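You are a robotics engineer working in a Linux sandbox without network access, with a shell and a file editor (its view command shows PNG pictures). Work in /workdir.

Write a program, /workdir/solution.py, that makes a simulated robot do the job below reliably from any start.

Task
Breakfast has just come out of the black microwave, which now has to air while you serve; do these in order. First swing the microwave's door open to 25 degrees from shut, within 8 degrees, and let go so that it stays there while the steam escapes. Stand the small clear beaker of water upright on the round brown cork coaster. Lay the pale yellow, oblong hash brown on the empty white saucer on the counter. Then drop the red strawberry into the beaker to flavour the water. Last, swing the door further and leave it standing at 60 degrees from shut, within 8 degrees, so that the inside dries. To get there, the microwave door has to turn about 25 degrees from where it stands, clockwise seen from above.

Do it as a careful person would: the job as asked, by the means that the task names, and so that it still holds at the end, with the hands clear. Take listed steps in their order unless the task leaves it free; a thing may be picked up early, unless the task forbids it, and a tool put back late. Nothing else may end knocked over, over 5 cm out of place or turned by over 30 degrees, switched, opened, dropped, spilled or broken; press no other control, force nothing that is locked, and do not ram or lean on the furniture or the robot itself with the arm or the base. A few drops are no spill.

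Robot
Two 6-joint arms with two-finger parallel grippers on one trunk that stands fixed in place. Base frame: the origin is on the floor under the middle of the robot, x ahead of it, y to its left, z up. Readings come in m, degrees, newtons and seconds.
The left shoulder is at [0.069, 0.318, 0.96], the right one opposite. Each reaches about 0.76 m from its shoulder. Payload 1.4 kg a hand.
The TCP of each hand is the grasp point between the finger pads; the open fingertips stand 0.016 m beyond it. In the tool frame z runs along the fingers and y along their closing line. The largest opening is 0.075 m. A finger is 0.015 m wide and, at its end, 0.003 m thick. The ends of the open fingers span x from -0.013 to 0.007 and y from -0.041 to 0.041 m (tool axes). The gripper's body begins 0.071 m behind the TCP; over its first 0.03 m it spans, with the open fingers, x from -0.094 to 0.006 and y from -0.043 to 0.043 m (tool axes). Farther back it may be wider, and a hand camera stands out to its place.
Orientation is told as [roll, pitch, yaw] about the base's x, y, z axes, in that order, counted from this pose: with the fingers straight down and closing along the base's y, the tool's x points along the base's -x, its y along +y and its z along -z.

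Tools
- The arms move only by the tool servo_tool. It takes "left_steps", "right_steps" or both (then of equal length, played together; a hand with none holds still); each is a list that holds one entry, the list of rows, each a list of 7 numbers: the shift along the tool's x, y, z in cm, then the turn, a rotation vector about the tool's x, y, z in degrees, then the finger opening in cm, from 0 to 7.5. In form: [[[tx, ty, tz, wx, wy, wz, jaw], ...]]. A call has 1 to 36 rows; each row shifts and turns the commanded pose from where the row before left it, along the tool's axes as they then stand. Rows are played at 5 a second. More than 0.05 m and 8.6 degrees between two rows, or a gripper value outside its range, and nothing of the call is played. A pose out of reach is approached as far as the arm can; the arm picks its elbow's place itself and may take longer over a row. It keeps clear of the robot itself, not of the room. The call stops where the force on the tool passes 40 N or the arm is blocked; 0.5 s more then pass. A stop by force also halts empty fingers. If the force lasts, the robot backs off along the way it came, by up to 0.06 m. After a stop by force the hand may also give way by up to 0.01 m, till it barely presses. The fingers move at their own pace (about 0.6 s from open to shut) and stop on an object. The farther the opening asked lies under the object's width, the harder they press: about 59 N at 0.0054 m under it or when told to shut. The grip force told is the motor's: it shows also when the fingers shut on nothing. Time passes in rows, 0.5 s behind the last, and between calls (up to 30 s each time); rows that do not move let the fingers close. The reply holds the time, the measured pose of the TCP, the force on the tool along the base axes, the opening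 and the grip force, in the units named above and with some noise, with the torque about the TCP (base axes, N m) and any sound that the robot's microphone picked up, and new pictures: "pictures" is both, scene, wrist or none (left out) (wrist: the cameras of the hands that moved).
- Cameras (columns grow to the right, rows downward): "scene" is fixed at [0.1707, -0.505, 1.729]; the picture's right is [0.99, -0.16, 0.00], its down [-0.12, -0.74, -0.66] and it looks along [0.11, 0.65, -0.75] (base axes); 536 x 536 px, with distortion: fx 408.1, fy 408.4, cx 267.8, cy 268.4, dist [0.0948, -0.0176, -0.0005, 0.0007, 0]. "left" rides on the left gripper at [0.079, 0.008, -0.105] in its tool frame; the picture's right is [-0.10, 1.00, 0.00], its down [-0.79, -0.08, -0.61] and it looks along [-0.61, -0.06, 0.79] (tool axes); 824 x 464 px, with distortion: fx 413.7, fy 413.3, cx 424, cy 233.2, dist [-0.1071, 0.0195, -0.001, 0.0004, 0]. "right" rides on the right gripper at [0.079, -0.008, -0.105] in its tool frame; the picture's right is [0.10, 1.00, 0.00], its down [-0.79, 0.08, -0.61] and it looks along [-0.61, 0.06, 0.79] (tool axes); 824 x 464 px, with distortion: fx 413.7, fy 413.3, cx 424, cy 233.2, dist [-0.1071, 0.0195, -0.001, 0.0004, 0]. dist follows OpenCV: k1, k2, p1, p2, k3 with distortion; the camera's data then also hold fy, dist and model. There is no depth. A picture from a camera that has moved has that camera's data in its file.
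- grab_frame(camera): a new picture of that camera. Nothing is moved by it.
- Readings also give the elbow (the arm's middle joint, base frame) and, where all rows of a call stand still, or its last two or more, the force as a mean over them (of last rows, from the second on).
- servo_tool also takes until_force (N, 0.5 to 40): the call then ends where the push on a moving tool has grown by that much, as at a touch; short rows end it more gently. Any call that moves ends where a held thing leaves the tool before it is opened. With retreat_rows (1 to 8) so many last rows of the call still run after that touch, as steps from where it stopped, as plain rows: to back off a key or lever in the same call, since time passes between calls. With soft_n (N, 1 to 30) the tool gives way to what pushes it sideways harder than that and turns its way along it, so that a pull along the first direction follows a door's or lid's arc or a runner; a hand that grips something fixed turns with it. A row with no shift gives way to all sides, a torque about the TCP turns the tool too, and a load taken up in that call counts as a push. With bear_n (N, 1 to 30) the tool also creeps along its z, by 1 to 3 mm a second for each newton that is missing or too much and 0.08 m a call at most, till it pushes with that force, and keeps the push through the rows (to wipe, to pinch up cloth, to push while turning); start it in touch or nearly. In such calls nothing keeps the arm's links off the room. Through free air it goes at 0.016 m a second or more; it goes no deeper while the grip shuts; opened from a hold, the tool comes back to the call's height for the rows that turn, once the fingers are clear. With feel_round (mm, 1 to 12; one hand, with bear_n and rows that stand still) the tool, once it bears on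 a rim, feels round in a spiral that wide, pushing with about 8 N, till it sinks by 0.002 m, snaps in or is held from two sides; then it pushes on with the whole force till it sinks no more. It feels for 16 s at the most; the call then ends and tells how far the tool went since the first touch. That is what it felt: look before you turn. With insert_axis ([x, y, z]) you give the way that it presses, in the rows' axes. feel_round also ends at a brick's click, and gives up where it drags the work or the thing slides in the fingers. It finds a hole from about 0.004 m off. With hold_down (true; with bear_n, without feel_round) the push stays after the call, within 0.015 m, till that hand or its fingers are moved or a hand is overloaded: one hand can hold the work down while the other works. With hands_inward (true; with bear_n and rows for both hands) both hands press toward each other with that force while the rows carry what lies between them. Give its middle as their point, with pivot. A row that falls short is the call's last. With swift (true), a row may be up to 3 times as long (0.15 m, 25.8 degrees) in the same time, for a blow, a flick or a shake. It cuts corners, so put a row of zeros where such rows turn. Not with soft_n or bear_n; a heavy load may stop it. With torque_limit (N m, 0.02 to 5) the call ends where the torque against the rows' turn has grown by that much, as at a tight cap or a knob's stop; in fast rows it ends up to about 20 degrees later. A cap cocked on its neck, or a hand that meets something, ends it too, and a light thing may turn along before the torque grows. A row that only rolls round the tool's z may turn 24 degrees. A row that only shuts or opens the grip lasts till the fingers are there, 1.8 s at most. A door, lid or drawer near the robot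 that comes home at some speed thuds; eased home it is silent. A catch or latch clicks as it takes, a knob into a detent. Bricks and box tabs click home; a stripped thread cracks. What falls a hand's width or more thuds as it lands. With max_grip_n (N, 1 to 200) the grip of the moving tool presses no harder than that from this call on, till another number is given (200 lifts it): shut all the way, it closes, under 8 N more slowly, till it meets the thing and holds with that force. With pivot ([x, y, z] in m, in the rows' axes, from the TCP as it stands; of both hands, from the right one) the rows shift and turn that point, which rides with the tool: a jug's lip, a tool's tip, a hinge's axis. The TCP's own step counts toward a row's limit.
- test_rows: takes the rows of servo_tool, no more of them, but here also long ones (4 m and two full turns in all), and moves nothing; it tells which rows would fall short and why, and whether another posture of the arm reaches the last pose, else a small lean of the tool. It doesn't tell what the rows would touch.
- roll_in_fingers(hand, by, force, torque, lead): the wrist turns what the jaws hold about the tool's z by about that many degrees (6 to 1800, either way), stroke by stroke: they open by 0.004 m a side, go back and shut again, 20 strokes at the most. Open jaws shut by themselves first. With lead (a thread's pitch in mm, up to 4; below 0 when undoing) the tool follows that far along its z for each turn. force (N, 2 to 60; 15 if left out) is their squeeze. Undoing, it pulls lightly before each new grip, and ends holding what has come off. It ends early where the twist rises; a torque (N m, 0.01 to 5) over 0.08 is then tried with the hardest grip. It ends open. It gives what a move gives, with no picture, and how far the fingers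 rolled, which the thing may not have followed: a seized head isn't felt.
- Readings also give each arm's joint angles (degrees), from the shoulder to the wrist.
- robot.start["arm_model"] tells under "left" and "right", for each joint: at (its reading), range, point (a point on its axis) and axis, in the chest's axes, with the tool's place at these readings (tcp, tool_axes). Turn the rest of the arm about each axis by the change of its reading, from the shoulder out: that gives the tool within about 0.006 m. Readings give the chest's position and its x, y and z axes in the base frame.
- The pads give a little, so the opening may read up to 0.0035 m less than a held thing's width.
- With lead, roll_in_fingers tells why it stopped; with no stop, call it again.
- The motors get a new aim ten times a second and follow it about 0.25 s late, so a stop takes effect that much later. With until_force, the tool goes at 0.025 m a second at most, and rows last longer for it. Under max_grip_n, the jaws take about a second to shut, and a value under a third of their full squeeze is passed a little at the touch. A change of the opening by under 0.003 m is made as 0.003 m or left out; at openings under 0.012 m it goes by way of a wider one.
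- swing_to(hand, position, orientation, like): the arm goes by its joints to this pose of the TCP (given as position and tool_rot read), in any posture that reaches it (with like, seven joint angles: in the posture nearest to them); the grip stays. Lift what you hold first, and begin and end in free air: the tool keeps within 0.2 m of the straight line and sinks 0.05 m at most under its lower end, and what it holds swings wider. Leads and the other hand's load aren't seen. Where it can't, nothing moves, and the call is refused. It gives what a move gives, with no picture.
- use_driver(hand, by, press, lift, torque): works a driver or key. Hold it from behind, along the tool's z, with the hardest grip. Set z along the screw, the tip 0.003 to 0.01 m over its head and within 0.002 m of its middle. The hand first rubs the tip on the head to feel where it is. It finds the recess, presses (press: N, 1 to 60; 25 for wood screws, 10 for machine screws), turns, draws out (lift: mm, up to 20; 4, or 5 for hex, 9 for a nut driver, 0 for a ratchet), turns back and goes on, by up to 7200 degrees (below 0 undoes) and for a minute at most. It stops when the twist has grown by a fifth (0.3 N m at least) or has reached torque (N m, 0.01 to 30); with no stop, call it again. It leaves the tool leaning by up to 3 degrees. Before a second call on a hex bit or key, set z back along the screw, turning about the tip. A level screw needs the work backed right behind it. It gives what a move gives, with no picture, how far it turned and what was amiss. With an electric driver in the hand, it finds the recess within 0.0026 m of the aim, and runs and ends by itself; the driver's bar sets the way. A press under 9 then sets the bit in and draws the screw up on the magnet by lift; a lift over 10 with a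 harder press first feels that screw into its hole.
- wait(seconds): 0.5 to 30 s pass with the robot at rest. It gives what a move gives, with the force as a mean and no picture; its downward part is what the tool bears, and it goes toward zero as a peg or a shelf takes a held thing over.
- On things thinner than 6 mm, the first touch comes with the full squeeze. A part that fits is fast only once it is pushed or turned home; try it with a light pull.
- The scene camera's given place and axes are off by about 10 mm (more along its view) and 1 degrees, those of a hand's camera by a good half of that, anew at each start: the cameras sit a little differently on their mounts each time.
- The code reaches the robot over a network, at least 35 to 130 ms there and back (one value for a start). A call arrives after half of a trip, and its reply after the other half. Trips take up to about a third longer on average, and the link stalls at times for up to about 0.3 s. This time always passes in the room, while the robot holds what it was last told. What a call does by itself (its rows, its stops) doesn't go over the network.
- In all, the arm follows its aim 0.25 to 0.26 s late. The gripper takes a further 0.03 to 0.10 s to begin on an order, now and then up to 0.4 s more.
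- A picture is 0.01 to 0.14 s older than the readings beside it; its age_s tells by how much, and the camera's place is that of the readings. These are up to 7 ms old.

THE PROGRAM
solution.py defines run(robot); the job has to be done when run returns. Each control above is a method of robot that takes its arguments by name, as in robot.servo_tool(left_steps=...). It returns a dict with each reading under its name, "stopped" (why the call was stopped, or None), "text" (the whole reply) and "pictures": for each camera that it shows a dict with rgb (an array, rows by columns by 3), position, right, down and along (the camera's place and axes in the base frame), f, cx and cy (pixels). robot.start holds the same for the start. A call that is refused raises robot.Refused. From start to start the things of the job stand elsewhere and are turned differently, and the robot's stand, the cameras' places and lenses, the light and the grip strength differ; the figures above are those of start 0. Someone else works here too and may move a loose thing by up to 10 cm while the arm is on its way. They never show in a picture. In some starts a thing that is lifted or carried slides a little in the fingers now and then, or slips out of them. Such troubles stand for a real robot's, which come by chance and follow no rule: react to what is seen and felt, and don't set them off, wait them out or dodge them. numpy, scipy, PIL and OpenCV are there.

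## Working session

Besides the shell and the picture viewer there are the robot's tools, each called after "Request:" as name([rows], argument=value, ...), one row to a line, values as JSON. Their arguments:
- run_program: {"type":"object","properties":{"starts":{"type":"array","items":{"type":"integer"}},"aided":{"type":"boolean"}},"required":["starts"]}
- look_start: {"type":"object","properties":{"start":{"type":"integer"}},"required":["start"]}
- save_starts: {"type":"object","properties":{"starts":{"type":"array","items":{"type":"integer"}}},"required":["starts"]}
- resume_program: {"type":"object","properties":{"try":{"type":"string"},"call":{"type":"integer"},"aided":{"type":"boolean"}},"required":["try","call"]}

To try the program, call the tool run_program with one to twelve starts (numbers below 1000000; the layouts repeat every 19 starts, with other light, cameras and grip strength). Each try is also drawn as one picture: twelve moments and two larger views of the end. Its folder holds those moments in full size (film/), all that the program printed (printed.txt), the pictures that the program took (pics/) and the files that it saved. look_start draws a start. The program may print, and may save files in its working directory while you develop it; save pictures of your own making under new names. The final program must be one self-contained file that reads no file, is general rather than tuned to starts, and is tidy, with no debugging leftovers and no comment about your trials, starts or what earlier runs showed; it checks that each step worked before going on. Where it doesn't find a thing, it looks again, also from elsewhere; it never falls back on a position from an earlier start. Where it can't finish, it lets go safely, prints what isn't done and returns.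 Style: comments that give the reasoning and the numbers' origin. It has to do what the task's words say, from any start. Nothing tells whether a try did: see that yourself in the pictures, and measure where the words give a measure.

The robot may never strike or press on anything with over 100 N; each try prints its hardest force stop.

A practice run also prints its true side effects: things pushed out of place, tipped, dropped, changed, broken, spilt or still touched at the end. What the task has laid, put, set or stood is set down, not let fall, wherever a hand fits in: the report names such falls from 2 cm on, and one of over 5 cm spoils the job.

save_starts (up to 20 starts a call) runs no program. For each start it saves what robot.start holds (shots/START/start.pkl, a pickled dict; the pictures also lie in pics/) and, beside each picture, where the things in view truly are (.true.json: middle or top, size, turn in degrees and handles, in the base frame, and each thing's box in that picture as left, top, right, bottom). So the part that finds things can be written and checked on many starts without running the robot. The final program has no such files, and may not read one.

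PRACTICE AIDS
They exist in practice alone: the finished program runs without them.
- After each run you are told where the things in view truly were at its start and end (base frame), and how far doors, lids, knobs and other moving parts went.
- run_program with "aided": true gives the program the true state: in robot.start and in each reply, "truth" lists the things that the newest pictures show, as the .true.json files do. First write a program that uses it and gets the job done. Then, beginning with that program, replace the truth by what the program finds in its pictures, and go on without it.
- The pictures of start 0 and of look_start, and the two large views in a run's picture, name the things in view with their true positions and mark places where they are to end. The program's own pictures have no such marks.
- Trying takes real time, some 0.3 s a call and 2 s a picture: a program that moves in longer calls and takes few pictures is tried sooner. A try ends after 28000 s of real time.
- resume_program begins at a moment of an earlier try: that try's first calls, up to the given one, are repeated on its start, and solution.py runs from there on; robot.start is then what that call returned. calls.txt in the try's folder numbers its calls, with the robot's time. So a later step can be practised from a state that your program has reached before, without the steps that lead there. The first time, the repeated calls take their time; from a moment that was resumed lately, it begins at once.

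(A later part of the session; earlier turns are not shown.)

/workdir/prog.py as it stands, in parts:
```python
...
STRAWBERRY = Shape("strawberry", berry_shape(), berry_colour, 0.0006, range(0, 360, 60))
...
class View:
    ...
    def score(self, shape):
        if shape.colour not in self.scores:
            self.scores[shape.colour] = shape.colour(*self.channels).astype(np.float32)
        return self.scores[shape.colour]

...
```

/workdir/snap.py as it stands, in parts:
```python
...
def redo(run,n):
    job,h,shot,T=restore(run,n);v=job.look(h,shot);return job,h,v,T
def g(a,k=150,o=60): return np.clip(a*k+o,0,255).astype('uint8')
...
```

View /workdir/v/a.png

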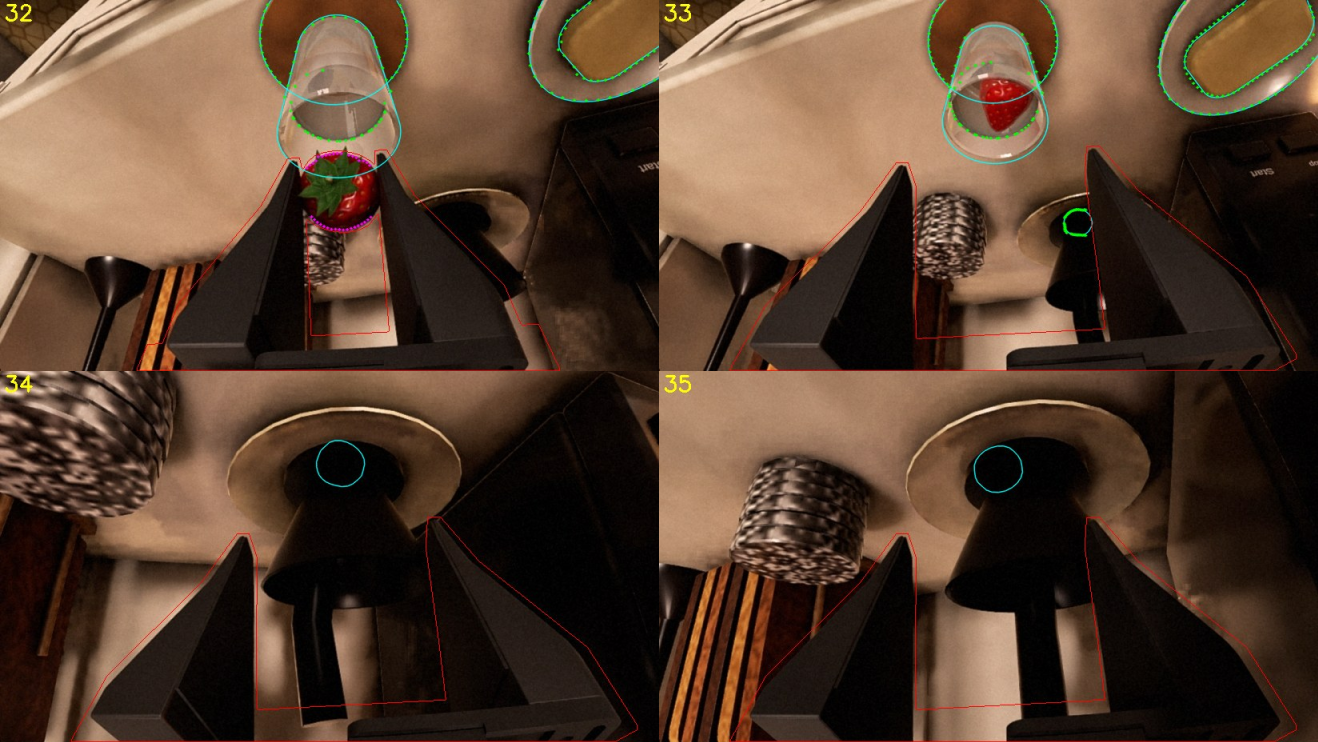

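```bash
cd /workdir && cat src/b_vision.py
```

```text
# ------------------------------------------------------------------------------- things
# Each thing is a convex body, given as points about the middle of its foot, with a rule
# that tells its colour from the counter's. Sizes are measured on the things themselves.
# The rules get three pictures, all as logarithms relative to the counter in the same
# picture, which removes light and colour cast: brightness, red/green and blue/green.

def ring(radius, height, count=48):
    angle = np.linspace(0, 2 * np.pi, count, endpoint=False) + np.pi / count
    return np.stack([radius * np.cos(angle), radius * np.sin(angle), height + 0 * angle], axis=-1)


def rounded_oblong(length, width, corner, height):
    points = ring(corner, height, 32)
    return points + np.sign(points) * [length / 2 - corner, width / 2 - corner, 0]


def berry_shape():
    """A cone on its side, tip toward -x, a little flattened; x = 0 is its widest part."""
    slices = [(-0.0235, 0.003, 0.0075), (-0.0215, 0.0055, 0.008), (-0.013, 0.0114, 0.0115),
              (-0.004, 0.0153, 0.015), (0.003, 0.0162, 0.0155), (0.009, 0.0145, 0.015),
              (0.0135, 0.0073, 0.014)]  # x, radius, height of the middle
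    return np.concatenate([ring(radius, 0, 20)[:, [2, 0, 1]] * [1, 1, 0.94] + [x, 0, height]
                           for x, radius, height in slices])


def block(low, high):
    return np.stack(grid(*zip(low, high)), axis=-1)


def ramp(value, zero, one):
    return np.clip((value - zero) / (one - zero), 0, 1)


def cork_colour(light, red, blue):
    return ramp(red, 0.0, 0.36) * ramp(red, 0.9, 0.7)  # cork is at 0.36, the berry above 1


def potato_colour(light, red, blue):
    return ramp(blue, 0.0, -0.27) * ramp(red, 0.28, 0.18)  # yellow lacks blue, but isn't red


def berry_colour(light, red, blue):
    """Deep red or leaf green; the closing fills the neutral seam between the two."""
    score = np.maximum(ramp(red, 0.2, 1.0) * ramp(blue, -0.6, -0.35), ramp(red, -0.1, -0.35))
    return cv2.morphologyEx(score, cv2.MORPH_CLOSE, cv2.getStructuringElement(cv2.MORPH_ELLIPSE, (7, 7)))


def china_colour(light, red, blue, typical=0.085):
    """China is bluer than the beige counter by the typical amount, and it isn't dark."""
    pale = blue - 0.7 * red - 0.25 * np.clip(light, -0.5, 0.15)  # shade is warmer, by this slope
    bright = ramp(cv2.erode(light, np.ones((3, 3))), -1.2, -0.8)
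    return (np.clip(pale / typical, -0.6, 1.8) + 0.6) * bright - 0.6


def water_colour(light, red, blue):
    return china_colour(light, red, blue, typical=0.14)


def steel_colour(light, red, blue):
    return ramp(light, -1.5, -0.4)


def black_colour(light, red, blue):
    return ramp(light, -0.5, -1.7)


class Shape:
    """rough is how far (m) the outline in a picture may lie off the model's.

    seen lists the convex parts whose outlines show, where that isn't the whole body.
    """

    def __init__(self, name, points, colour, rough, headings=(0,), seen=None):
        self.name, self.points, self.colour, self.rough = name, points, colour, rough
        self.parts = seen or [points]
        self.seen = np.concatenate(self.parts)
        self.headings = headings  # to be tried in a search; just one for a round thing
        self.height = points[:, 2].max()
        self.radius = norm(points[:, :2]).max()


# The clear wall hardly shows, but the water does, and its surface is a sharp disc.
BEAKER = Shape("beaker", np.concatenate([ring(0.025, 0), ring(0.030, 0.080)]), water_colour, 0.0007,
               seen=[ring(0.0248, 0.0542), np.concatenate([ring(0.025, 0.005), ring(0.028, 0.052)])])
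COASTER = Shape("coaster", np.concatenate([ring(0.0455, 0), ring(0.0466, 0.0055)]),
                cork_colour, 0.0003)
# The saucer's underside merges with its shadow, so only the rim counts.
SAUCER = Shape("saucer", np.concatenate([ring(0.030, 0), ring(0.0625, 0.0242)]), china_colour, 0.0005,
               seen=[ring(0.0625, 0.0242)])
HASH_BROWN = Shape("hash brown",
                   np.concatenate([rounded_oblong(0.0805, 0.0555, 0.018, z) for z in (0.003, 0.013)]
                                  + [rounded_oblong(0.075, 0.050, 0.015, z) for z in (0, 0.016)]),
                   potato_colour, 0.0006, range(0, 180, 45))
STRAWBERRY = Shape("strawberry", berry_shape(), berry_colour, 0.0006, range(0, 360, 60))
IN_SAUCER = 0.013  # this high above the counter the hash brown rests in the saucer
DISHES = (COASTER, SAUCER)
LOOSE_THINGS = (COASTER, SAUCER, HASH_BROWN, STRAWBERRY, BEAKER)

# The microwave in axes of its own: the origin on the counter under the hinge, x into the
# oven, y to the left. The door and its handle turn about z, negatively when it opens.
HANDLE_AT = np.array([-0.038, -0.357, 0.0])
HANDLE_RADIUS, HANDLE_FOOT, HANDLE_TOP = 0.007, 0.065, 0.247
DOOR_BOX = ([0.0, -0.385, 0.015], [0.028, 0.0, 0.297])
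OVEN_BOX = ([0.0, -0.493, 0.015], [0.34, 0.0, 0.297])
# The bar's flanks mirror the black door, so it looks 0.001 to 0.002 thinner on each side.
HANDLE = Shape("handle", np.concatenate([ring(HANDLE_RADIUS - 0.0015, z, 16) + HANDLE_AT
                                         for z in (HANDLE_FOOT, HANDLE_TOP)]), steel_colour, 0.001)
DOOR = Shape("door", block(*DOOR_BOX), black_colour, 0.002)
# The shadow between its feet is as black as the box, and reaches nearly down to the counter.
OVEN = Shape("microwave", block(*OVEN_BOX), black_colour, 0.003,
             seen=[block([0.0, -0.493, 0.005], OVEN_BOX[1])])

COUNTER_HEIGHT = 0.85  # a first guess only: the filter measures it
# The part of the counter that the hands can work on (x from, x to, y from, y to).
WORKTOP = (0.24, 0.64, -0.33, 0.52)


# ------------------------------------------------------------------------------- vision

# The outer corner of a fingertip, the top of the dark wedge in a picture: x and z are the
# given ends of the fingers, y is from the finger's inner face (half its end's thickness).
FINGERTIP = np.array([0.007, 0.0015, 0.016])
# The finger as its camera sees it, in two convex pieces (tool axes, y from the inner face),
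# triangulated from pictures at different openings; and the rail behind the fingers.
FINGER_PIECES = (
    np.array([[0.007, 0, 0.016], [0.007, 0.003, 0.016], [-0.006, 0, 0.016], [-0.006, 0.003, 0.016],
              [0.007, 0.009, -0.013], [0.007, 0, -0.013], [-0.027, 0, -0.013]]),
    np.array([[0.007, 0.009, -0.013], [0.007, 0, -0.013], [-0.027, 0, -0.013], [-0.05, 0, -0.045],
              [0.007, 0.025, -0.05], [0.007, 0.025, -0.07], [0.007, 0, -0.07], [-0.06, 0, -0.07],
              [-0.03, 0.024, -0.05]]))
RAIL = block([-0.03, -0.045, -0.09], [0.007, 0.045, -0.061])


class View:
    """One picture of a hand camera.

    camera is its estimated true (position, axes); camera_at gives these for a filter state.
    """

    def __init__(self, picture, gap, side=0, camera_at=None):
        self.picture, self.gap, self.side, self.camera_at = picture, gap, side, camera_at
        self.matched = False  # whether an outline in it has corrected the camera's place
        self.rgb = np.asarray(picture["rgb"])
        self.size = np.array(self.rgb.shape[1::-1])
        self.camera = None
        self.free = None  # 1 where the hand is not in the way
        self.channels = None
        self.scores = {}

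    def project(self, points, camera=None):
        position, axes = camera or self.camera
        local = (points - position) @ axes
        x, y = np.moveaxis(local[..., :2] / np.maximum(local[..., 2:], 0.005), -1, 0)
        k1, k2, p1, p2, _ = self.picture["dist"]
        r2 = np.minimum(x * x + y * y, 2.0)  # the lens's polynomial holds inside the picture only
        radial = 1 + k1 * r2 + k2 * r2 * r2
        x, y = (x * radial + 2 * p1 * x * y + p2 * (r2 + 2 * np.minimum(x * x, 2.0)),
                y * radial + 2 * p2 * x * y + p1 * (r2 + 2 * np.minimum(y * y, 2.0)))
        pixels = np.stack([self.picture["f"] * x + self.picture["cx"],
                           self.picture["fy"] * y + self.picture["cy"]], axis=-1)
        return np.clip(pixels, -5000, 5000)

    def depth(self, points):
        return (points - self.camera[0]) @ self.camera[1][:, 2]

    def steepness(self, point):
        """The angle at which the camera looks down on the point."""
        sight = self.camera[0] - point
        return np.degrees(np.arcsin(sight[2] / norm(sight)))

    @staticmethod
    def sample(image, pixels):
        """The image's values at the pixels, 0 outside of it."""
        flat = pixels.reshape(-1, pixels.shape[-2], 2).astype(np.float32)
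        return cv2.remap(image, flat, None, cv2.INTER_LINEAR).reshape(pixels.shape[:-1])

    def cover(self, points, camera=None):
        """Mask of the convex hull of the points."""
        mask = np.zeros(self.rgb.shape[:2], np.uint8)
        corners = cv2.convexHull(self.project(points, camera).astype(np.float32))
        return cv2.fillConvexPoly(mask, np.round(corners).astype(np.int32), 1)

    def mask_hand(self, mount):
        hand = self.cover(RAIL, mount)
        for piece in FINGER_PIECES:
            for side in (-1, 1):
                hand |= self.cover((piece + [0, self.gap / 2, 0]) * [1, side, 1], mount)
        self.free = 1 - cv2.dilate(hand, np.ones((7, 7))).astype(np.float32)

    def take_colours(self, counter_points, usual):
        """Sets the channels relative to the counter, and returns the counter's colour.

        usual is that colour in this camera's first, wide view, or None for that view itself.
        """
        logs = np.log(cv2.GaussianBlur(np.float32(self.rgb), (0, 0), 1.1) + 8)  # 8 keeps dark grain quiet
        pixels = self.project(counter_points)
        inside = (self.sample(self.free, pixels) > 0.99) & (self.depth(counter_points) > 0.03)
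        columns, rows = pixels[inside].astype(int).T
        seen = logs[rows, columns]
        seen = seen[seen[:, 1] > np.log(70)]  # leave out the black things
        if usual is None:
            usual = np.median(logs, axis=(0, 1))
        else:  # and a thing that has been moved there: shade changes the hue by less than this
            seen = seen[np.ptp(seen - usual, axis=1) < 0.17]
        reference = np.median(seen, axis=0) if len(seen) > 60 else usual
        red, green, blue = np.moveaxis(logs - reference, -1, 0).astype(np.float32)
        self.channels = (np.ascontiguousarray(green), red - green, blue - green)
        return reference

    def score(self, shape):
        if shape.colour not in self.scores:
            self.scores[shape.colour] = shape.colour(*self.channels).astype(np.float32)
        return self.scores[shape.colour]

    def fingertips(self, mount):
        """Pixels of the two open fingers' tips, or None if they don't stand out."""
        grey = cv2.GaussianBlur(np.float32(self.rgb.max(axis=2)), (0, 0), 0.8)
        dark_or_not = np.log(np.clip(grey, 50, 110))
        down, right = np.mgrid[-10:31, -30:31]
        tips = []
        for side in (-1, 1):
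            # A wedge with a steep inner and a slanted outer edge, and a brighter band around it.
            out = side * right
            wedge = (down >= 1) & (out > -2 - 0.25 * down) & (out < 2 + 0.6 * down)
            band = (((down <= -2) & (abs(right) < 12))
                    | ((down >= 0) & (abs(out + 10.5 + 0.4 * down) < 3.5))
                    | ((down >= 0) & (abs(out - 12 - 0.9 * down) < 4)))
            kernel = (band / band.sum() - wedge / wedge.sum()).astype(np.float32)
            match = cv2.filter2D(dark_or_not, -1, kernel, anchor=(30, 10))
            # The mount is off by 5 mm (15 px) on average; search four times as far.
            expected = self.project((FINGERTIP + [0, self.gap / 2, 0]) * [1, side, 1], mount)
            left, top = expected.astype(int) - 65
            _, best, _, (u, v) = cv2.minMaxLoc(match[top:top + 130, left:left + 130])
            if best < 0.55:  # a black tip before the bright counter gives 0.7 to 0.8
                return None
            u, v = u + left, v + top
            patch = grey[v - 12:v + 14, u - 14:u + 15]
            edge = (np.percentile(patch, 8) + np.median(patch[:6, 6:-6])) / 2
            fine = cv2.resize(patch, None, fx=8, fy=8, interpolation=cv2.INTER_CUBIC) < edge
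            labels = ndimage.label(fine)[0]
            rows, columns = np.nonzero(labels == labels[8 * 20, 8 * (14 + side)])
            column = columns[rows < rows.min() + 20].mean()
            tips.append([u - 14.5 + (column + 0.5) / 8, v - 12.5 + (rows.min() + 0.5) / 8])
        return np.array(tips)


# Weights of the samples (half a pixel apart) on one side of an edge, the farthest first.
# The second set answers only weakly to the soft edge of a shadow.
STEP_WEIGHTS = np.array([1, 2, 3, 4, 4, 3, 2, 1]) / 20
SHARP_WEIGHTS = np.array([-3, -3, -2, 0, 3, 6, 9, 9]) / 19


class Sighting:
    """A shape fitted to its outline in one view, starting from the pose (position, axes).

    spread says how far it may be shifted and turned (rad) from there, along and about the
    base axes or those of frame. hidden masks the pixels that other things cover. Deep shade
    changes the colours, so without by_colour any sharp edge counts.
    """
    SAMPLES = 64

    def __init__(self, view, shape, position, axes, spread, hidden=0, frame=np.eye(3),
                 reach=12, by_colour=True):
        self.view, self.shape, self.by_colour = view, shape, by_colour
        self.position, self.axes = position, axes
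        self.free = view.free * (1 - hidden)
        self.visible = self.support = self.filled = self.merit = 0.0
        self.local = np.zeros((0, 3))
        middle = shape.seen.mean(axis=0)
        if view.depth(position + axes @ middle) < 0.04:
            return
        change = np.zeros(6)

        def pose(change):
            step = change * spread
            turned = turn(frame @ step[3:]) @ axes
            return position + frame @ step[:3] + (axes - turned) @ middle, turned

        def misfit(change):
            off = self.residuals(*pose(change)) / self.tolerance
            return np.concatenate([np.sign(off) * np.sqrt(np.log1p(off ** 2)), change])  # Cauchy's loss

        for search in (reach, reach * 2 // 3, 5, 4):
            if not self.find_edges(search):
                return
            change = least_squares(misfit, change, max_nfev=12).x
            self.position, self.axes = pose(change)
        off = abs(self.residuals(self.position, self.axes)) / self.tolerance
        self.merit = np.exp(-off ** 2).sum() / self.SAMPLES
        good = off < 2
        self.local, self.edges, self.normals = self.local[good], self.edges[good], self.normals[good]
        self.support = good.sum() / (self.visible * self.SAMPLES)
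        inside = view.cover(shape.seen @ self.axes.T + self.position) * self.free
        self.filled = (view.score(shape) * inside).sum() / max(inside.sum(), 1)

    def residuals(self, position, axes, camera=None):
        """Pixels from the model's outline to the edges found, along the outline's normals."""
        pixels = self.view.project(self.local @ axes.T + position, camera)
        off = dot(pixels - self.edges, self.normals)
        # How thick the bar looks depends on what it mirrors, so only its length tells its distance.
        return off - off.mean() if self.shape is HANDLE else off

    def outline(self, points, count):
        """Evenly spaced points of a part's outline: model points, pixels and outward normals."""
        view = self.view
        corners = view.project(points @ self.axes.T + self.position)
        hull = cv2.convexHull(corners.astype(np.float32), returnPoints=False).ravel()
        hull = np.append(hull, hull[0])
        sides = np.diff(corners[hull], axis=0)
        # The bar's short ends get a fifth of its points.
        along = np.append(0, np.cumsum(norm(sides) ** (0.7 if self.shape is HANDLE else 1) + 1e-9))
        at = (np.arange(count) + 0.5) / count * along[-1]
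        side = np.searchsorted(along, at) - 1
        share = ((at - along[side]) / np.diff(along)[side])[:, None]
        local = points[hull[side]] * (1 - share) + points[hull[side + 1]] * share
        pixels = view.project(local @ self.axes.T + self.position)
        normals = sides[side][:, ::-1] * [1, -1] / (norm(sides[side])[:, None] + 1e-9)
        return local, pixels, normals * np.sign(dot(normals, pixels - pixels.mean(axis=0)).sum())

    def find_edges(self, search):
        """Looks across the outline, search pixels either way, for the drop in the colour score."""
        view = self.view
        outlines = [self.outline(part, self.SAMPLES // len(self.shape.parts)) for part in self.shape.parts]
        local, pixels, normals = map(np.concatenate, zip(*outlines))
        steps = np.arange(-search - 4, search + 4.1, 0.5)
        tangents = normals[:, ::-1] * [1, -1]
        lines = pixels[:, None] + steps[:, None] * normals[:, None]
        windows = np.lib.stride_tricks.sliding_window_view

        def drop_in(image, weights):  # five lines side by side average the grain away
            profile = np.mean([view.sample(image, lines + k * tangents[:, None])
                               for k in (-3, -1.5, 0, 1.5, 3)], axis=0)
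            return windows(profile, 17, axis=1) @ np.concatenate([weights, [0], -weights])

        if self.by_colour:
            drop = drop_in(view.score(self.shape), STEP_WEIGHTS)
        else:  # the gains make 7 % in brightness or 4 % in hue the faintest edge
            drops = [drop_in(channel, SHARP_WEIGHTS) for channel in view.channels]
            drop = norm(np.stack(drops, axis=-1) * [3.5, 6, 6])
        clear = windows(view.sample(self.free, lines), 17, axis=1).min(axis=-1) > 0.99
        steps = steps[8:-8]
        peak = clear[:, :-2] & clear[:, 2:] & (drop[:, 1:-1] >= np.maximum(drop[:, :-2], drop[:, 2:]))
        # Of several edges the nearer one counts for more.
        merit = np.minimum(drop[:, 1:-1], 0.8) * peak * np.exp(-0.5 * (steps[1:-1] / search) ** 2)
        row, best = np.arange(self.SAMPLES), merit.argmax(axis=1) + 1
        before, top, after = drop[row, best - 1], drop[row, best], drop[row, best + 1]
        offset = steps[best] + 0.25 * (before - after) / np.minimum(before - 2 * top + after, -1e-6)
        seen = clear[:, 2 * search]
        found = seen & (merit.max(axis=1) > 0) & (top > 0.25)
        self.visible = seen.mean()
        self.local, self.normals = local[found], normals[found]
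        self.edges = (pixels + offset[:, None] * normals)[found]
        depth = np.median(view.depth(local @ self.axes.T + self.position))
        self.tolerance = 0.5 + self.shape.rough * view.picture["f"] / max(depth, 0.04)  # pixels
        return found.sum() >= 6

    def convincing(self, visible, support):
        if not self.by_colour:  # edges alone say less, so more of them have to fit
            return self.visible >= visible and self.support >= (1 + support) / 2
        return self.visible >= visible and self.support >= support and self.filled > 0.4


def likely_places(view, shape, level):
    """Up to three places on the worktop where a patch has the shape's colour and size."""
    step = 0.003
    x = np.arange(WORKTOP[0] - 0.1, WORKTOP[1] + 0.1, step)
    y = np.arange(WORKTOP[2] - 0.1, WORKTOP[3] + 0.1, step)
    part = shape.parts[0]
    height = level + part[part[:, 1] > 0.98 * part[:, 1].max(), 2].mean()  # where it is widest
    plane = np.stack(grid(x, y, [height]), axis=-1).reshape(len(x), len(y), 3)
    pixels = view.project(plane)
    free = view.sample(view.free, pixels) * (view.depth(plane) > 0.04)
    score = view.sample(view.score(shape), pixels) * free
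    away = norm(np.moveaxis(np.mgrid[-30:31, -30:31], 0, -1)) * step

    def mean_over(region):
        kernel = (region / region.sum()).astype(np.float32)
        share = cv2.filter2D(free.astype(np.float32), -1, kernel)
        return cv2.filter2D(score.astype(np.float32), -1, kernel) / np.maximum(share, 0.3), share

    inner, share = mean_over(away < 0.8 * part[:, 1].max())
    outer, _ = mean_over(abs(away - norm(part[:, :2]).max() - 0.0115) < 0.0065)
    contrast = (inner - np.maximum(outer, -0.3)) * ramp(share, 0.3, 0.8) * (inner > 0.25)
    on_top = ((plane[..., 0] > WORKTOP[0]) & (plane[..., 0] < WORKTOP[1])
              & (plane[..., 1] > WORKTOP[2]) & (plane[..., 1] < WORKTOP[3]))
    peaks = on_top & (contrast > 0.25) & (contrast == ndimage.maximum_filter(contrast, 15))
    places = plane[peaks][np.argsort(-contrast[peaks])[:3]]
    # An oblong thing gives a flat peak, so each place is drawn to the middle of its patch.
    for place in places if shape is HASH_BROWN else ():
        for _ in range(4):
            place[:] = plane[(norm(plane - place) < shape.radius) & (score > 0.25)].mean(axis=0)
    return places * [1, 1, 0] + level * UP


def bar_merit(view, hinges, axes):
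    """How well each pose of the door shows the handle, a bright upright bar on black."""
    places = hinges + axes @ HANDLE_AT
    sideways = np.cross(UP, places - view.camera[0])
    sideways = 2.2 * HANDLE_RADIUS * sideways / norm(sideways)[:, None]
    along = np.linspace(HANDLE_FOOT + 0.004, HANDLE_TOP - 0.004, 14)
    heights = np.concatenate([along, [HANDLE_FOOT - 0.008, HANDLE_TOP + 0.008]])
    bar = places[:, None] + heights[:, None] * UP
    score = view.score(HANDLE)
    middle, left, right = (view.sample(score, view.project(bar + k * sideways[:, None]))
                           for k in (0, 1, -1))
    seen = view.sample(view.free, view.project(bar)) * (view.depth(bar) > 0.04)
    ridge = np.clip(middle - np.maximum(left, right), 0, 0.5) * seen
    # The bar must be there all along its length, and must stop at its ends.
    present = ridge[:, :-2].sum(axis=1) / np.maximum(seen[:, :-2].sum(axis=1), 10)
    return present - 0.2 * ridge[:, -2:].sum(axis=1)


def front_merit(view, hinges):
    """How well each place of the shut door shows the oven's front around the handle."""
    def blackness(x, y, z):  # from -0.5 to 0.5, and 0 where nothing is seen
        pixels = view.project(hinges[:, None] + np.stack(grid(x, y, z), axis=-1))
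        return ((view.sample(view.score(DOOR), pixels) - 0.5) * view.sample(view.free, pixels)).mean(axis=1)

    # The distance shows at the foot: black above, the bright counter before it.
    along = np.linspace(-0.47, -0.05, 11)
    foot = 1 + blackness([0], along, [0.03]) - blackness([-0.025], along, [0])
    # The black control panel to its right tells the handle from a strip of wall beside the oven.
    return foot * (blackness([0], np.linspace(-0.48, -0.38, 6), [0.03, 0.07, 0.11]) > 0.15)
```

```bash
cd /workdir && cat snap.py
```

```text
"""restore the map before a logged look and redo the look with the present code"""
import sys,glob,types
from dev import *
from prog import *
import prog
NAME={'cork coaster':COASTER,'side saucer':SAUCER,'hash brown':HASH_BROWN,'strawberry':STRAWBERRY,'water beaker':BEAKER}
SH={s.name:s for s in LOOSE_THINGS}
_c={}
def snaps(run):
    if run not in _c:
        _c.clear();_c[run]=pickle.load(open((sorted(glob.glob('runs/'+run)) or sorted(glob.glob('runs/'+run+'*')))[0]+'/log.pkl','rb'))
    return _c[run]
def restore(run,n):
    st,L,S=snaps(run);s=S[n-1];job=Job(types.SimpleNamespace(start=st));m=job.world
    m.state=s['state'].copy();m.covariance=s['cov'].copy();m.looked_from=dict(s['looked']);m.counter_colour=dict(s['colour'])
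    for t in [*m.things.values(),m.oven]: vars(t).update(s['things'][t.name])
    h=job.left if s['side']==1 else job.right;h.mount=s['mount'];h.load=s['load'] and (SH[s['load'][0]],*s['load'][1:])
    read,pic,gap=s['shot'];pic=dict(pic);pic['rgb']=cv2.imdecode(np.frombuffer(pic['rgb'],np.uint8),1);h.read=read;h.gap=gap
    return job,h,(read,pic,gap),s['truth']
def redo(run,n):
    job,h,shot,T=restore(run,n);v=job.look(h,shot);return job,h,v,T
def g(a,k=150,o=60): return np.clip(a*k+o,0,255).astype('uint8')
def desc(v): return ' '.join('%s v%.1f s%.2f f%.1f x%.0f|'%(s.shape.name[:4],s.visible,s.support,s.filled,s.surprise) for s in v.sightings)
def dots(v,ss,im=None):
    im=np.array(v.picture['rgb']).copy() if im is None else np.dstack([im]*3)
    for s in ss:
        for part in s.shape.parts: cv2.polylines(im,[(cv2.convexHull(v.project(part@s.axes.T+s.position).astype(np.float32))*16).astype(np.int32)],True,(0,255,255),1,cv2.LINE_AA,4)
        for e in getattr(s,'edges',[]): cv2.circle(im,tuple(int(x) for x in e*16),24,(0,255,0),-1,cv2.LINE_AA,4)
    return im
def held_err(job,h,T):
    sh,p,A=h.load;n=[k for k in NAME if NAME[k] is sh][0]
    return ((np.array(T[n]['centre'])-h.pose[0]-h.pose[1]@(p+A@(sh.points.min(0)+sh.points.max(0))/2))*1000).round()
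def replay(run,upto,survey=8):
    """the job with its clutter after look upto (map taken from the log's snapshots)"""
    S=snaps(run)[2];views=[];job=None
    for n in range(1,upto+1):
        j,h,shot,T=restore(run,n)
        if job is not None and job.room.clutter: j.room.clutter=job.room.clutter;j.room.clutter.world=j.world
        job=j;v=job.look(h,shot);views.append(v)
        if n==survey:
            w=job.world;job.room.clutter=Clutter(w);state=w.state.copy()
            for slots in w.arm_slots.values(): state[slots[-6:]]=0
            for u in views:
                # views refer to their own map
                u.camera=u.camera_at(state);job.room.clutter.carve(u)
    h.other.read=listed(PARKING[h.other.name])[0]
    return job,h,v,T
```

```bash
cd /workdir && cat > tmp_a.py <<'E'
from snap import *
job,h,v,T=redo('025_start5715',32)
ims=[]
for n in (29,32,33,34):
    job,h,v,T=redo('025_start5715',n)
    L,R,B=v.channels
    row=[cv2.cvtColor(v.rgb,cv2.COLOR_RGB2BGR)]+[np.dstack([x]*3) for x in (g(v.score(STRAWBERRY),200,20),)]
    ims.append(np.hstack(row))
    m=(R<-0.2)&(v.free>0)
    print(n,'green-ish px',m.sum(),'light',np.percentile(L[m],[5,50,95]).round(2),'red',np.percentile(R[m],[5,50,95]).round(2),'blue',np.percentile(B[m],[5,50,95]).round(2))
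cv2.imwrite('v/a.png',cv2.resize(np.vstack(ims),None,fx=.6,fy=.6,interpolation=cv2.INTER_AREA))
E
python tmp_a.py
```

```text
29 green-ish px 2259 light [-1.3  -0.78 -0.46] red [-0.63 -0.53 -0.24] blue [-0.92 -0.73 -0.44]
32 green-ish px 2140 light [-2.92 -2.78 -2.59] red [-0.32 -0.24 -0.2 ] blue [0.1  0.21 0.29]
33 green-ish px 3484 light [-2.92 -2.78 -2.59] red [-0.32 -0.24 -0.2 ] blue [0.09 0.21 0.3 ]
34 green-ish px 18922 light [-2.76 -2.63 -2.45] red [-0.31 -0.24 -0.2 ] blue [0.14 0.25 0.34]
```

View /workdir/v/a.png

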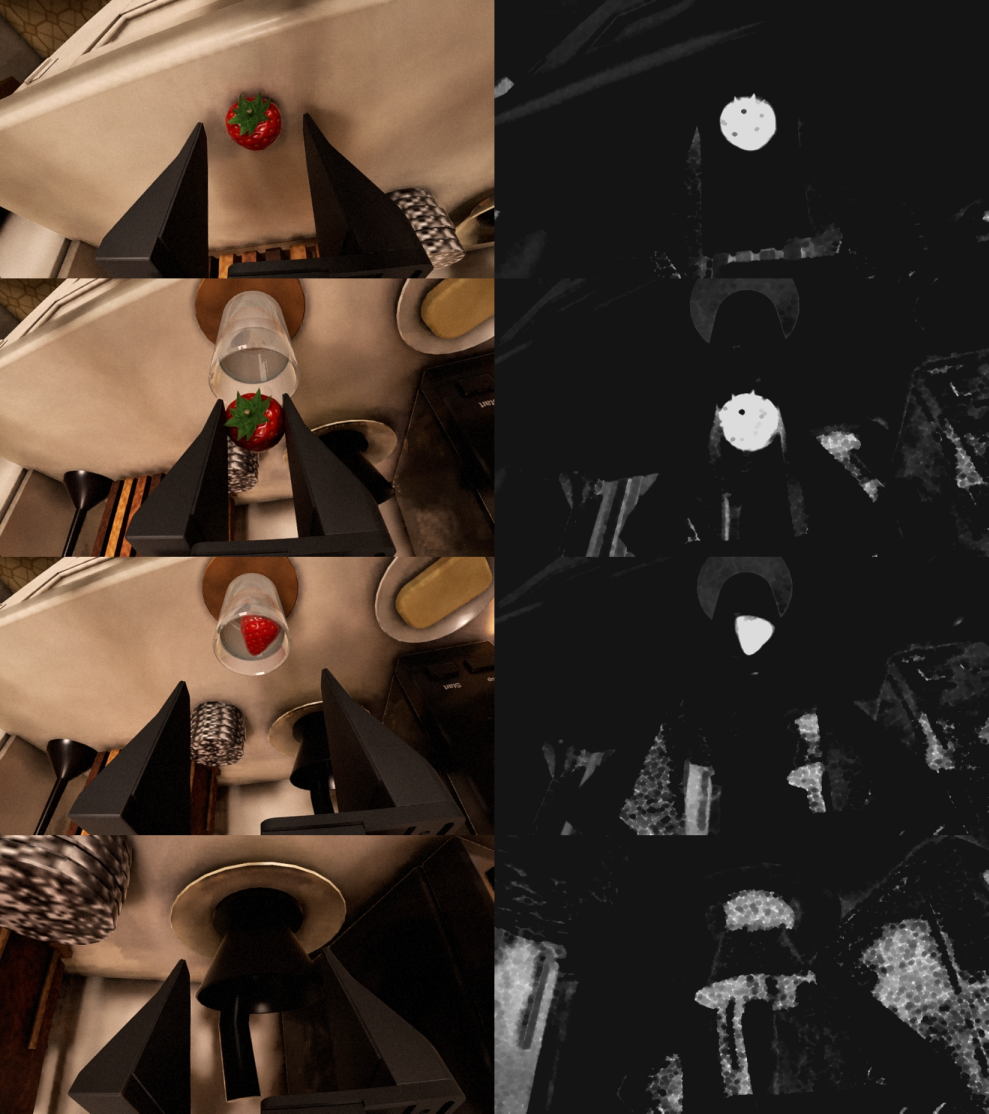

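```bash
cd /workdir && cat src/z_dev.py | head -120; nproc; free -g | head -2
```

```text
# ------------------------------------------------------------ development logging (not final)
import pickle, time, traceback
np.set_printoptions(precision=4, suppress=True, linewidth=200)
_LOG = []; _SNAP = []; _F = None; _T = {}; _N = [0]; _JOB = []
_NAME = {'cork coaster': COASTER, 'side saucer': SAUCER, 'hash brown': HASH_BROWN, 'strawberry': STRAWBERRY, 'water beaker': BEAKER}
def _log(*a):
    print(*a, file=_F, flush=True)
def _pic(c): return dict(c, rgb=cv2.imencode('.png', np.array(c['rgb']))[1].tobytes())
def _pack(r): return dict(r, pictures={k: _pic(c) for k, c in (r.get('pictures') or {}).items()})
class _Proxy:
    def __init__(s, r): s.r = r; s.start = r.start; s.Refused = r.Refused; s.n = 0; s.note(r.start)
    def note(s, r):
        for t in r.get('truth') or []: _T[t['name']] = t
    def servo_tool(s, **kw):
        h = 'left' if 'left_steps' in kw else 'right'; rows = np.array(kw[h + '_steps'][0])
        r = s.r.servo_tool(**kw); s.n += 1; s.note(r); _LOG.append((kw, _pack(r)))
        extra = [l for l in r['text'].split('\n') if 'reach' in l or not l.startswith(('left', 'right', 'time', 'chest', 'truth'))]
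        hand = [x for x in _JOB[0].hands if x.name == h][0]
        p = np.array(r[h + '_position'])
        _log(' #%d t%.1f %s n%d jaw%.1f' % (s.n, r['time'], h[0], len(rows), rows[-1, 6]), p, 'err', ((p - hand.wanted[0]) * 1000).round(1), '%.1f' % np.degrees(norm(turn_between(hand.wanted[1], Rotation.from_euler('xyz', r[h + '_tool_rot'], degrees=True).as_matrix() @ FINGERS_DOWN))), 'F', r[h + '_force'], 'gap', r[h + '_finger_gap'], r[h + '_grip_force'],
             {k: v for k, v in kw.items() if 'steps' not in k and k != 'pictures'} or '', r['stopped'] or '', ' / '.join(extra)[:200])
        return r
def _draw(view, m, held):
    im = np.array(view.picture['rgb']).copy()
    for sh in [t.shape for t in m.standing()] + ([HANDLE, DOOR] if m.oven.known else []):
        P = m.points(sh)
        if view.depth(P).min() > .02: cv2.polylines(im, [(cv2.convexHull(view.project(P).astype(np.float32)) * 16).astype(np.int32)], True, (0, 255, 255), 1, cv2.LINE_AA, 4)
    for s in view.sightings + held:
        for e in getattr(s, 'edges', []): cv2.circle(im, tuple(int(x) for x in e * 16), 20, (255, 0, 255) if s in held else (0, 255, 0), -1, cv2.LINE_AA, 4)
    cv2.drawContours(im, cv2.findContours((view.free < .5).astype('uint8'), cv2.RETR_LIST, cv2.CHAIN_APPROX_SIMPLE)[0], -1, (255, 0, 0), 1)
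    cv2.putText(im, str(_N[0]), (5, 25), 0, .9, (255, 255, 0), 2)
    cv2.imwrite('ov_%02d.jpg' % _N[0], im[..., ::-1], [1, 88])
_look = Job.look
def _look2(self, hand, shot=None):
    m = self.world; shot = shot or hand.photograph()
    _SNAP.append(dict(state=m.state.copy(), cov=m.covariance.copy(), things={t.name: {k: v for k, v in vars(t).items() if k != 'shape'} for t in [*m.things.values(), m.oven]}, looked=dict(m.looked_from), colour=dict(m.counter_colour),
                      side=hand.side, mount=hand.mount, load=hand.load and (hand.load[0].name, *hand.load[1:]), shot=(shot[0], _pic(shot[1]), shot[2]), truth=dict(_T)))
    view = _look(self, hand, shot); _N[0] += 1
    held = [view.held] if hasattr(view, 'held') else []
    _draw(view, m, held)
    err = {sh: ((m.place(sh)[:2] - _T[n]['centre'][:2] - (about_z(_T[n]['yaw'])[:2, 0] * .0046 if sh is STRAWBERRY else 0)) * 1000).round().astype(int).tolist() for n, sh in _NAME.items() if n in _T}
    _log('LOOK', _N[0], hand.name[0], 'lev %.4f door %.1f' % (m.level, m.door_angle), ' '.join('%s v%.1f s%.2f f%.1f x%.0f%s|' % (s.shape.name[:4], s.visible, s.support, s.filled, s.surprise, err.get(s.shape, '')) for s in view.sightings),
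         'LOST ' + str([t.name for t in m.things.values() if not t.known]) if not all(t.known for t in m.things.values()) else '',
         'HELD %s %s rot %s %s' % (hand.load[0].name, (hand.load[1] * 1000).round(1), np.degrees(turn_between(np.eye(3), hand.pose[1] @ hand.load[2])).round(), 'v%.1f s%.2f true %s' % (held[0].visible, held[0].support, [((np.array(_T[n]['centre']) - hand.pose[0] - hand.pose[1] @ (hand.load[1] + hand.load[2] @ (sh.points.min(0) + sh.points.max(0)) / 2)) * 1000).round() for n, sh in _NAME.items() if sh is hand.load[0] and n in _T])) if hand.load else '')
    view.sightings = []; view.__dict__.pop('held', None)
    return view
Job.look = _look2
def _wrap(cls, name, show=lambda a: ''):
    f = getattr(cls, name)
    def g(self, *a, **k):
        _log('>>', name, show(a))
        try: return f(self, *a, **k)
        except Trouble as t: _log('!!', name, t); raise
    setattr(cls, name, g)
for _n in ('pull_door', 'set_down', 'let_go', 'inspect', 'see_door', 'look_around', 'put_aside', 'recover', 'confirm'): _wrap(Job, _n)
_wrap(Job, 'pick_up', lambda a: a[0].name)
_ib = Map.in_beaker
def _ib2(self, view):
    r = _ib(self, view); _log('RED %.3f' % view.redness); return r
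Map.in_beaker = _ib2
_sj = Hand.set_jaw
def _sj2(self, o, **k):
    if o == 0 or self.jaw == 0:
        p, R = self.pose; y = R[:, 1]
        _log('JAW', o, self.name, 'true', p, 'h%.0f t%.0f lean%.0f' % (np.degrees(np.arctan2(-y[0], y[1])), np.degrees(np.arccos(-R[2, 2])), np.degrees(np.arcsin(y[2]))), 'z-level %.4f' % (p[2] - self.world.level))
    return _sj(self, o, **k)
Hand.set_jaw = _sj2
_init = Job.__init__
def _init2(self, robot):
    _init(self, robot); _JOB[:] = [self]
Job.__init__ = _init2
_run = run
def run(robot):
    global _F
    _F = open('log.txt', 'w'); _LOG.clear(); _SNAP.clear(); _N[0] = 0; _T.clear(); t0 = time.time()
    try: _run(_Proxy(robot))
    except Exception:
        _log(traceback.format_exc()); print('CRASH', traceback.format_exc()[-300:])
    finally:
        pickle.dump((_pack(robot.start), _LOG, _SNAP), open('log.pkl', 'wb')); _log('END %.0fs' % (time.time() - t0)); _F.close()
_st = Hand.settle
def _st2(self, *a, **k):
    o = norm(self.read[0] - self.wanted[0])
    try: _st(self, *a, **k)
    finally: _log('SETTLE %.1f %.1f' % (o * 1000, norm(self.read[0] - self.wanted[0]) * 1000), 'load' if self.load else '')
Hand.settle = _st2
_gp = Job.grasp_plans
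def _gp2(self, shape):
    p = _gp(self, shape); _log('PLAN', shape.name, *(('%.1f' % p[0][0], p[0][1].name, p[0][2]) if p else ('NONE',))); return p
Job.grasp_plans = _gp2
2
               total        used        free      shared  buff/cache   available
Mem:               3           0           3           0           0           3
```

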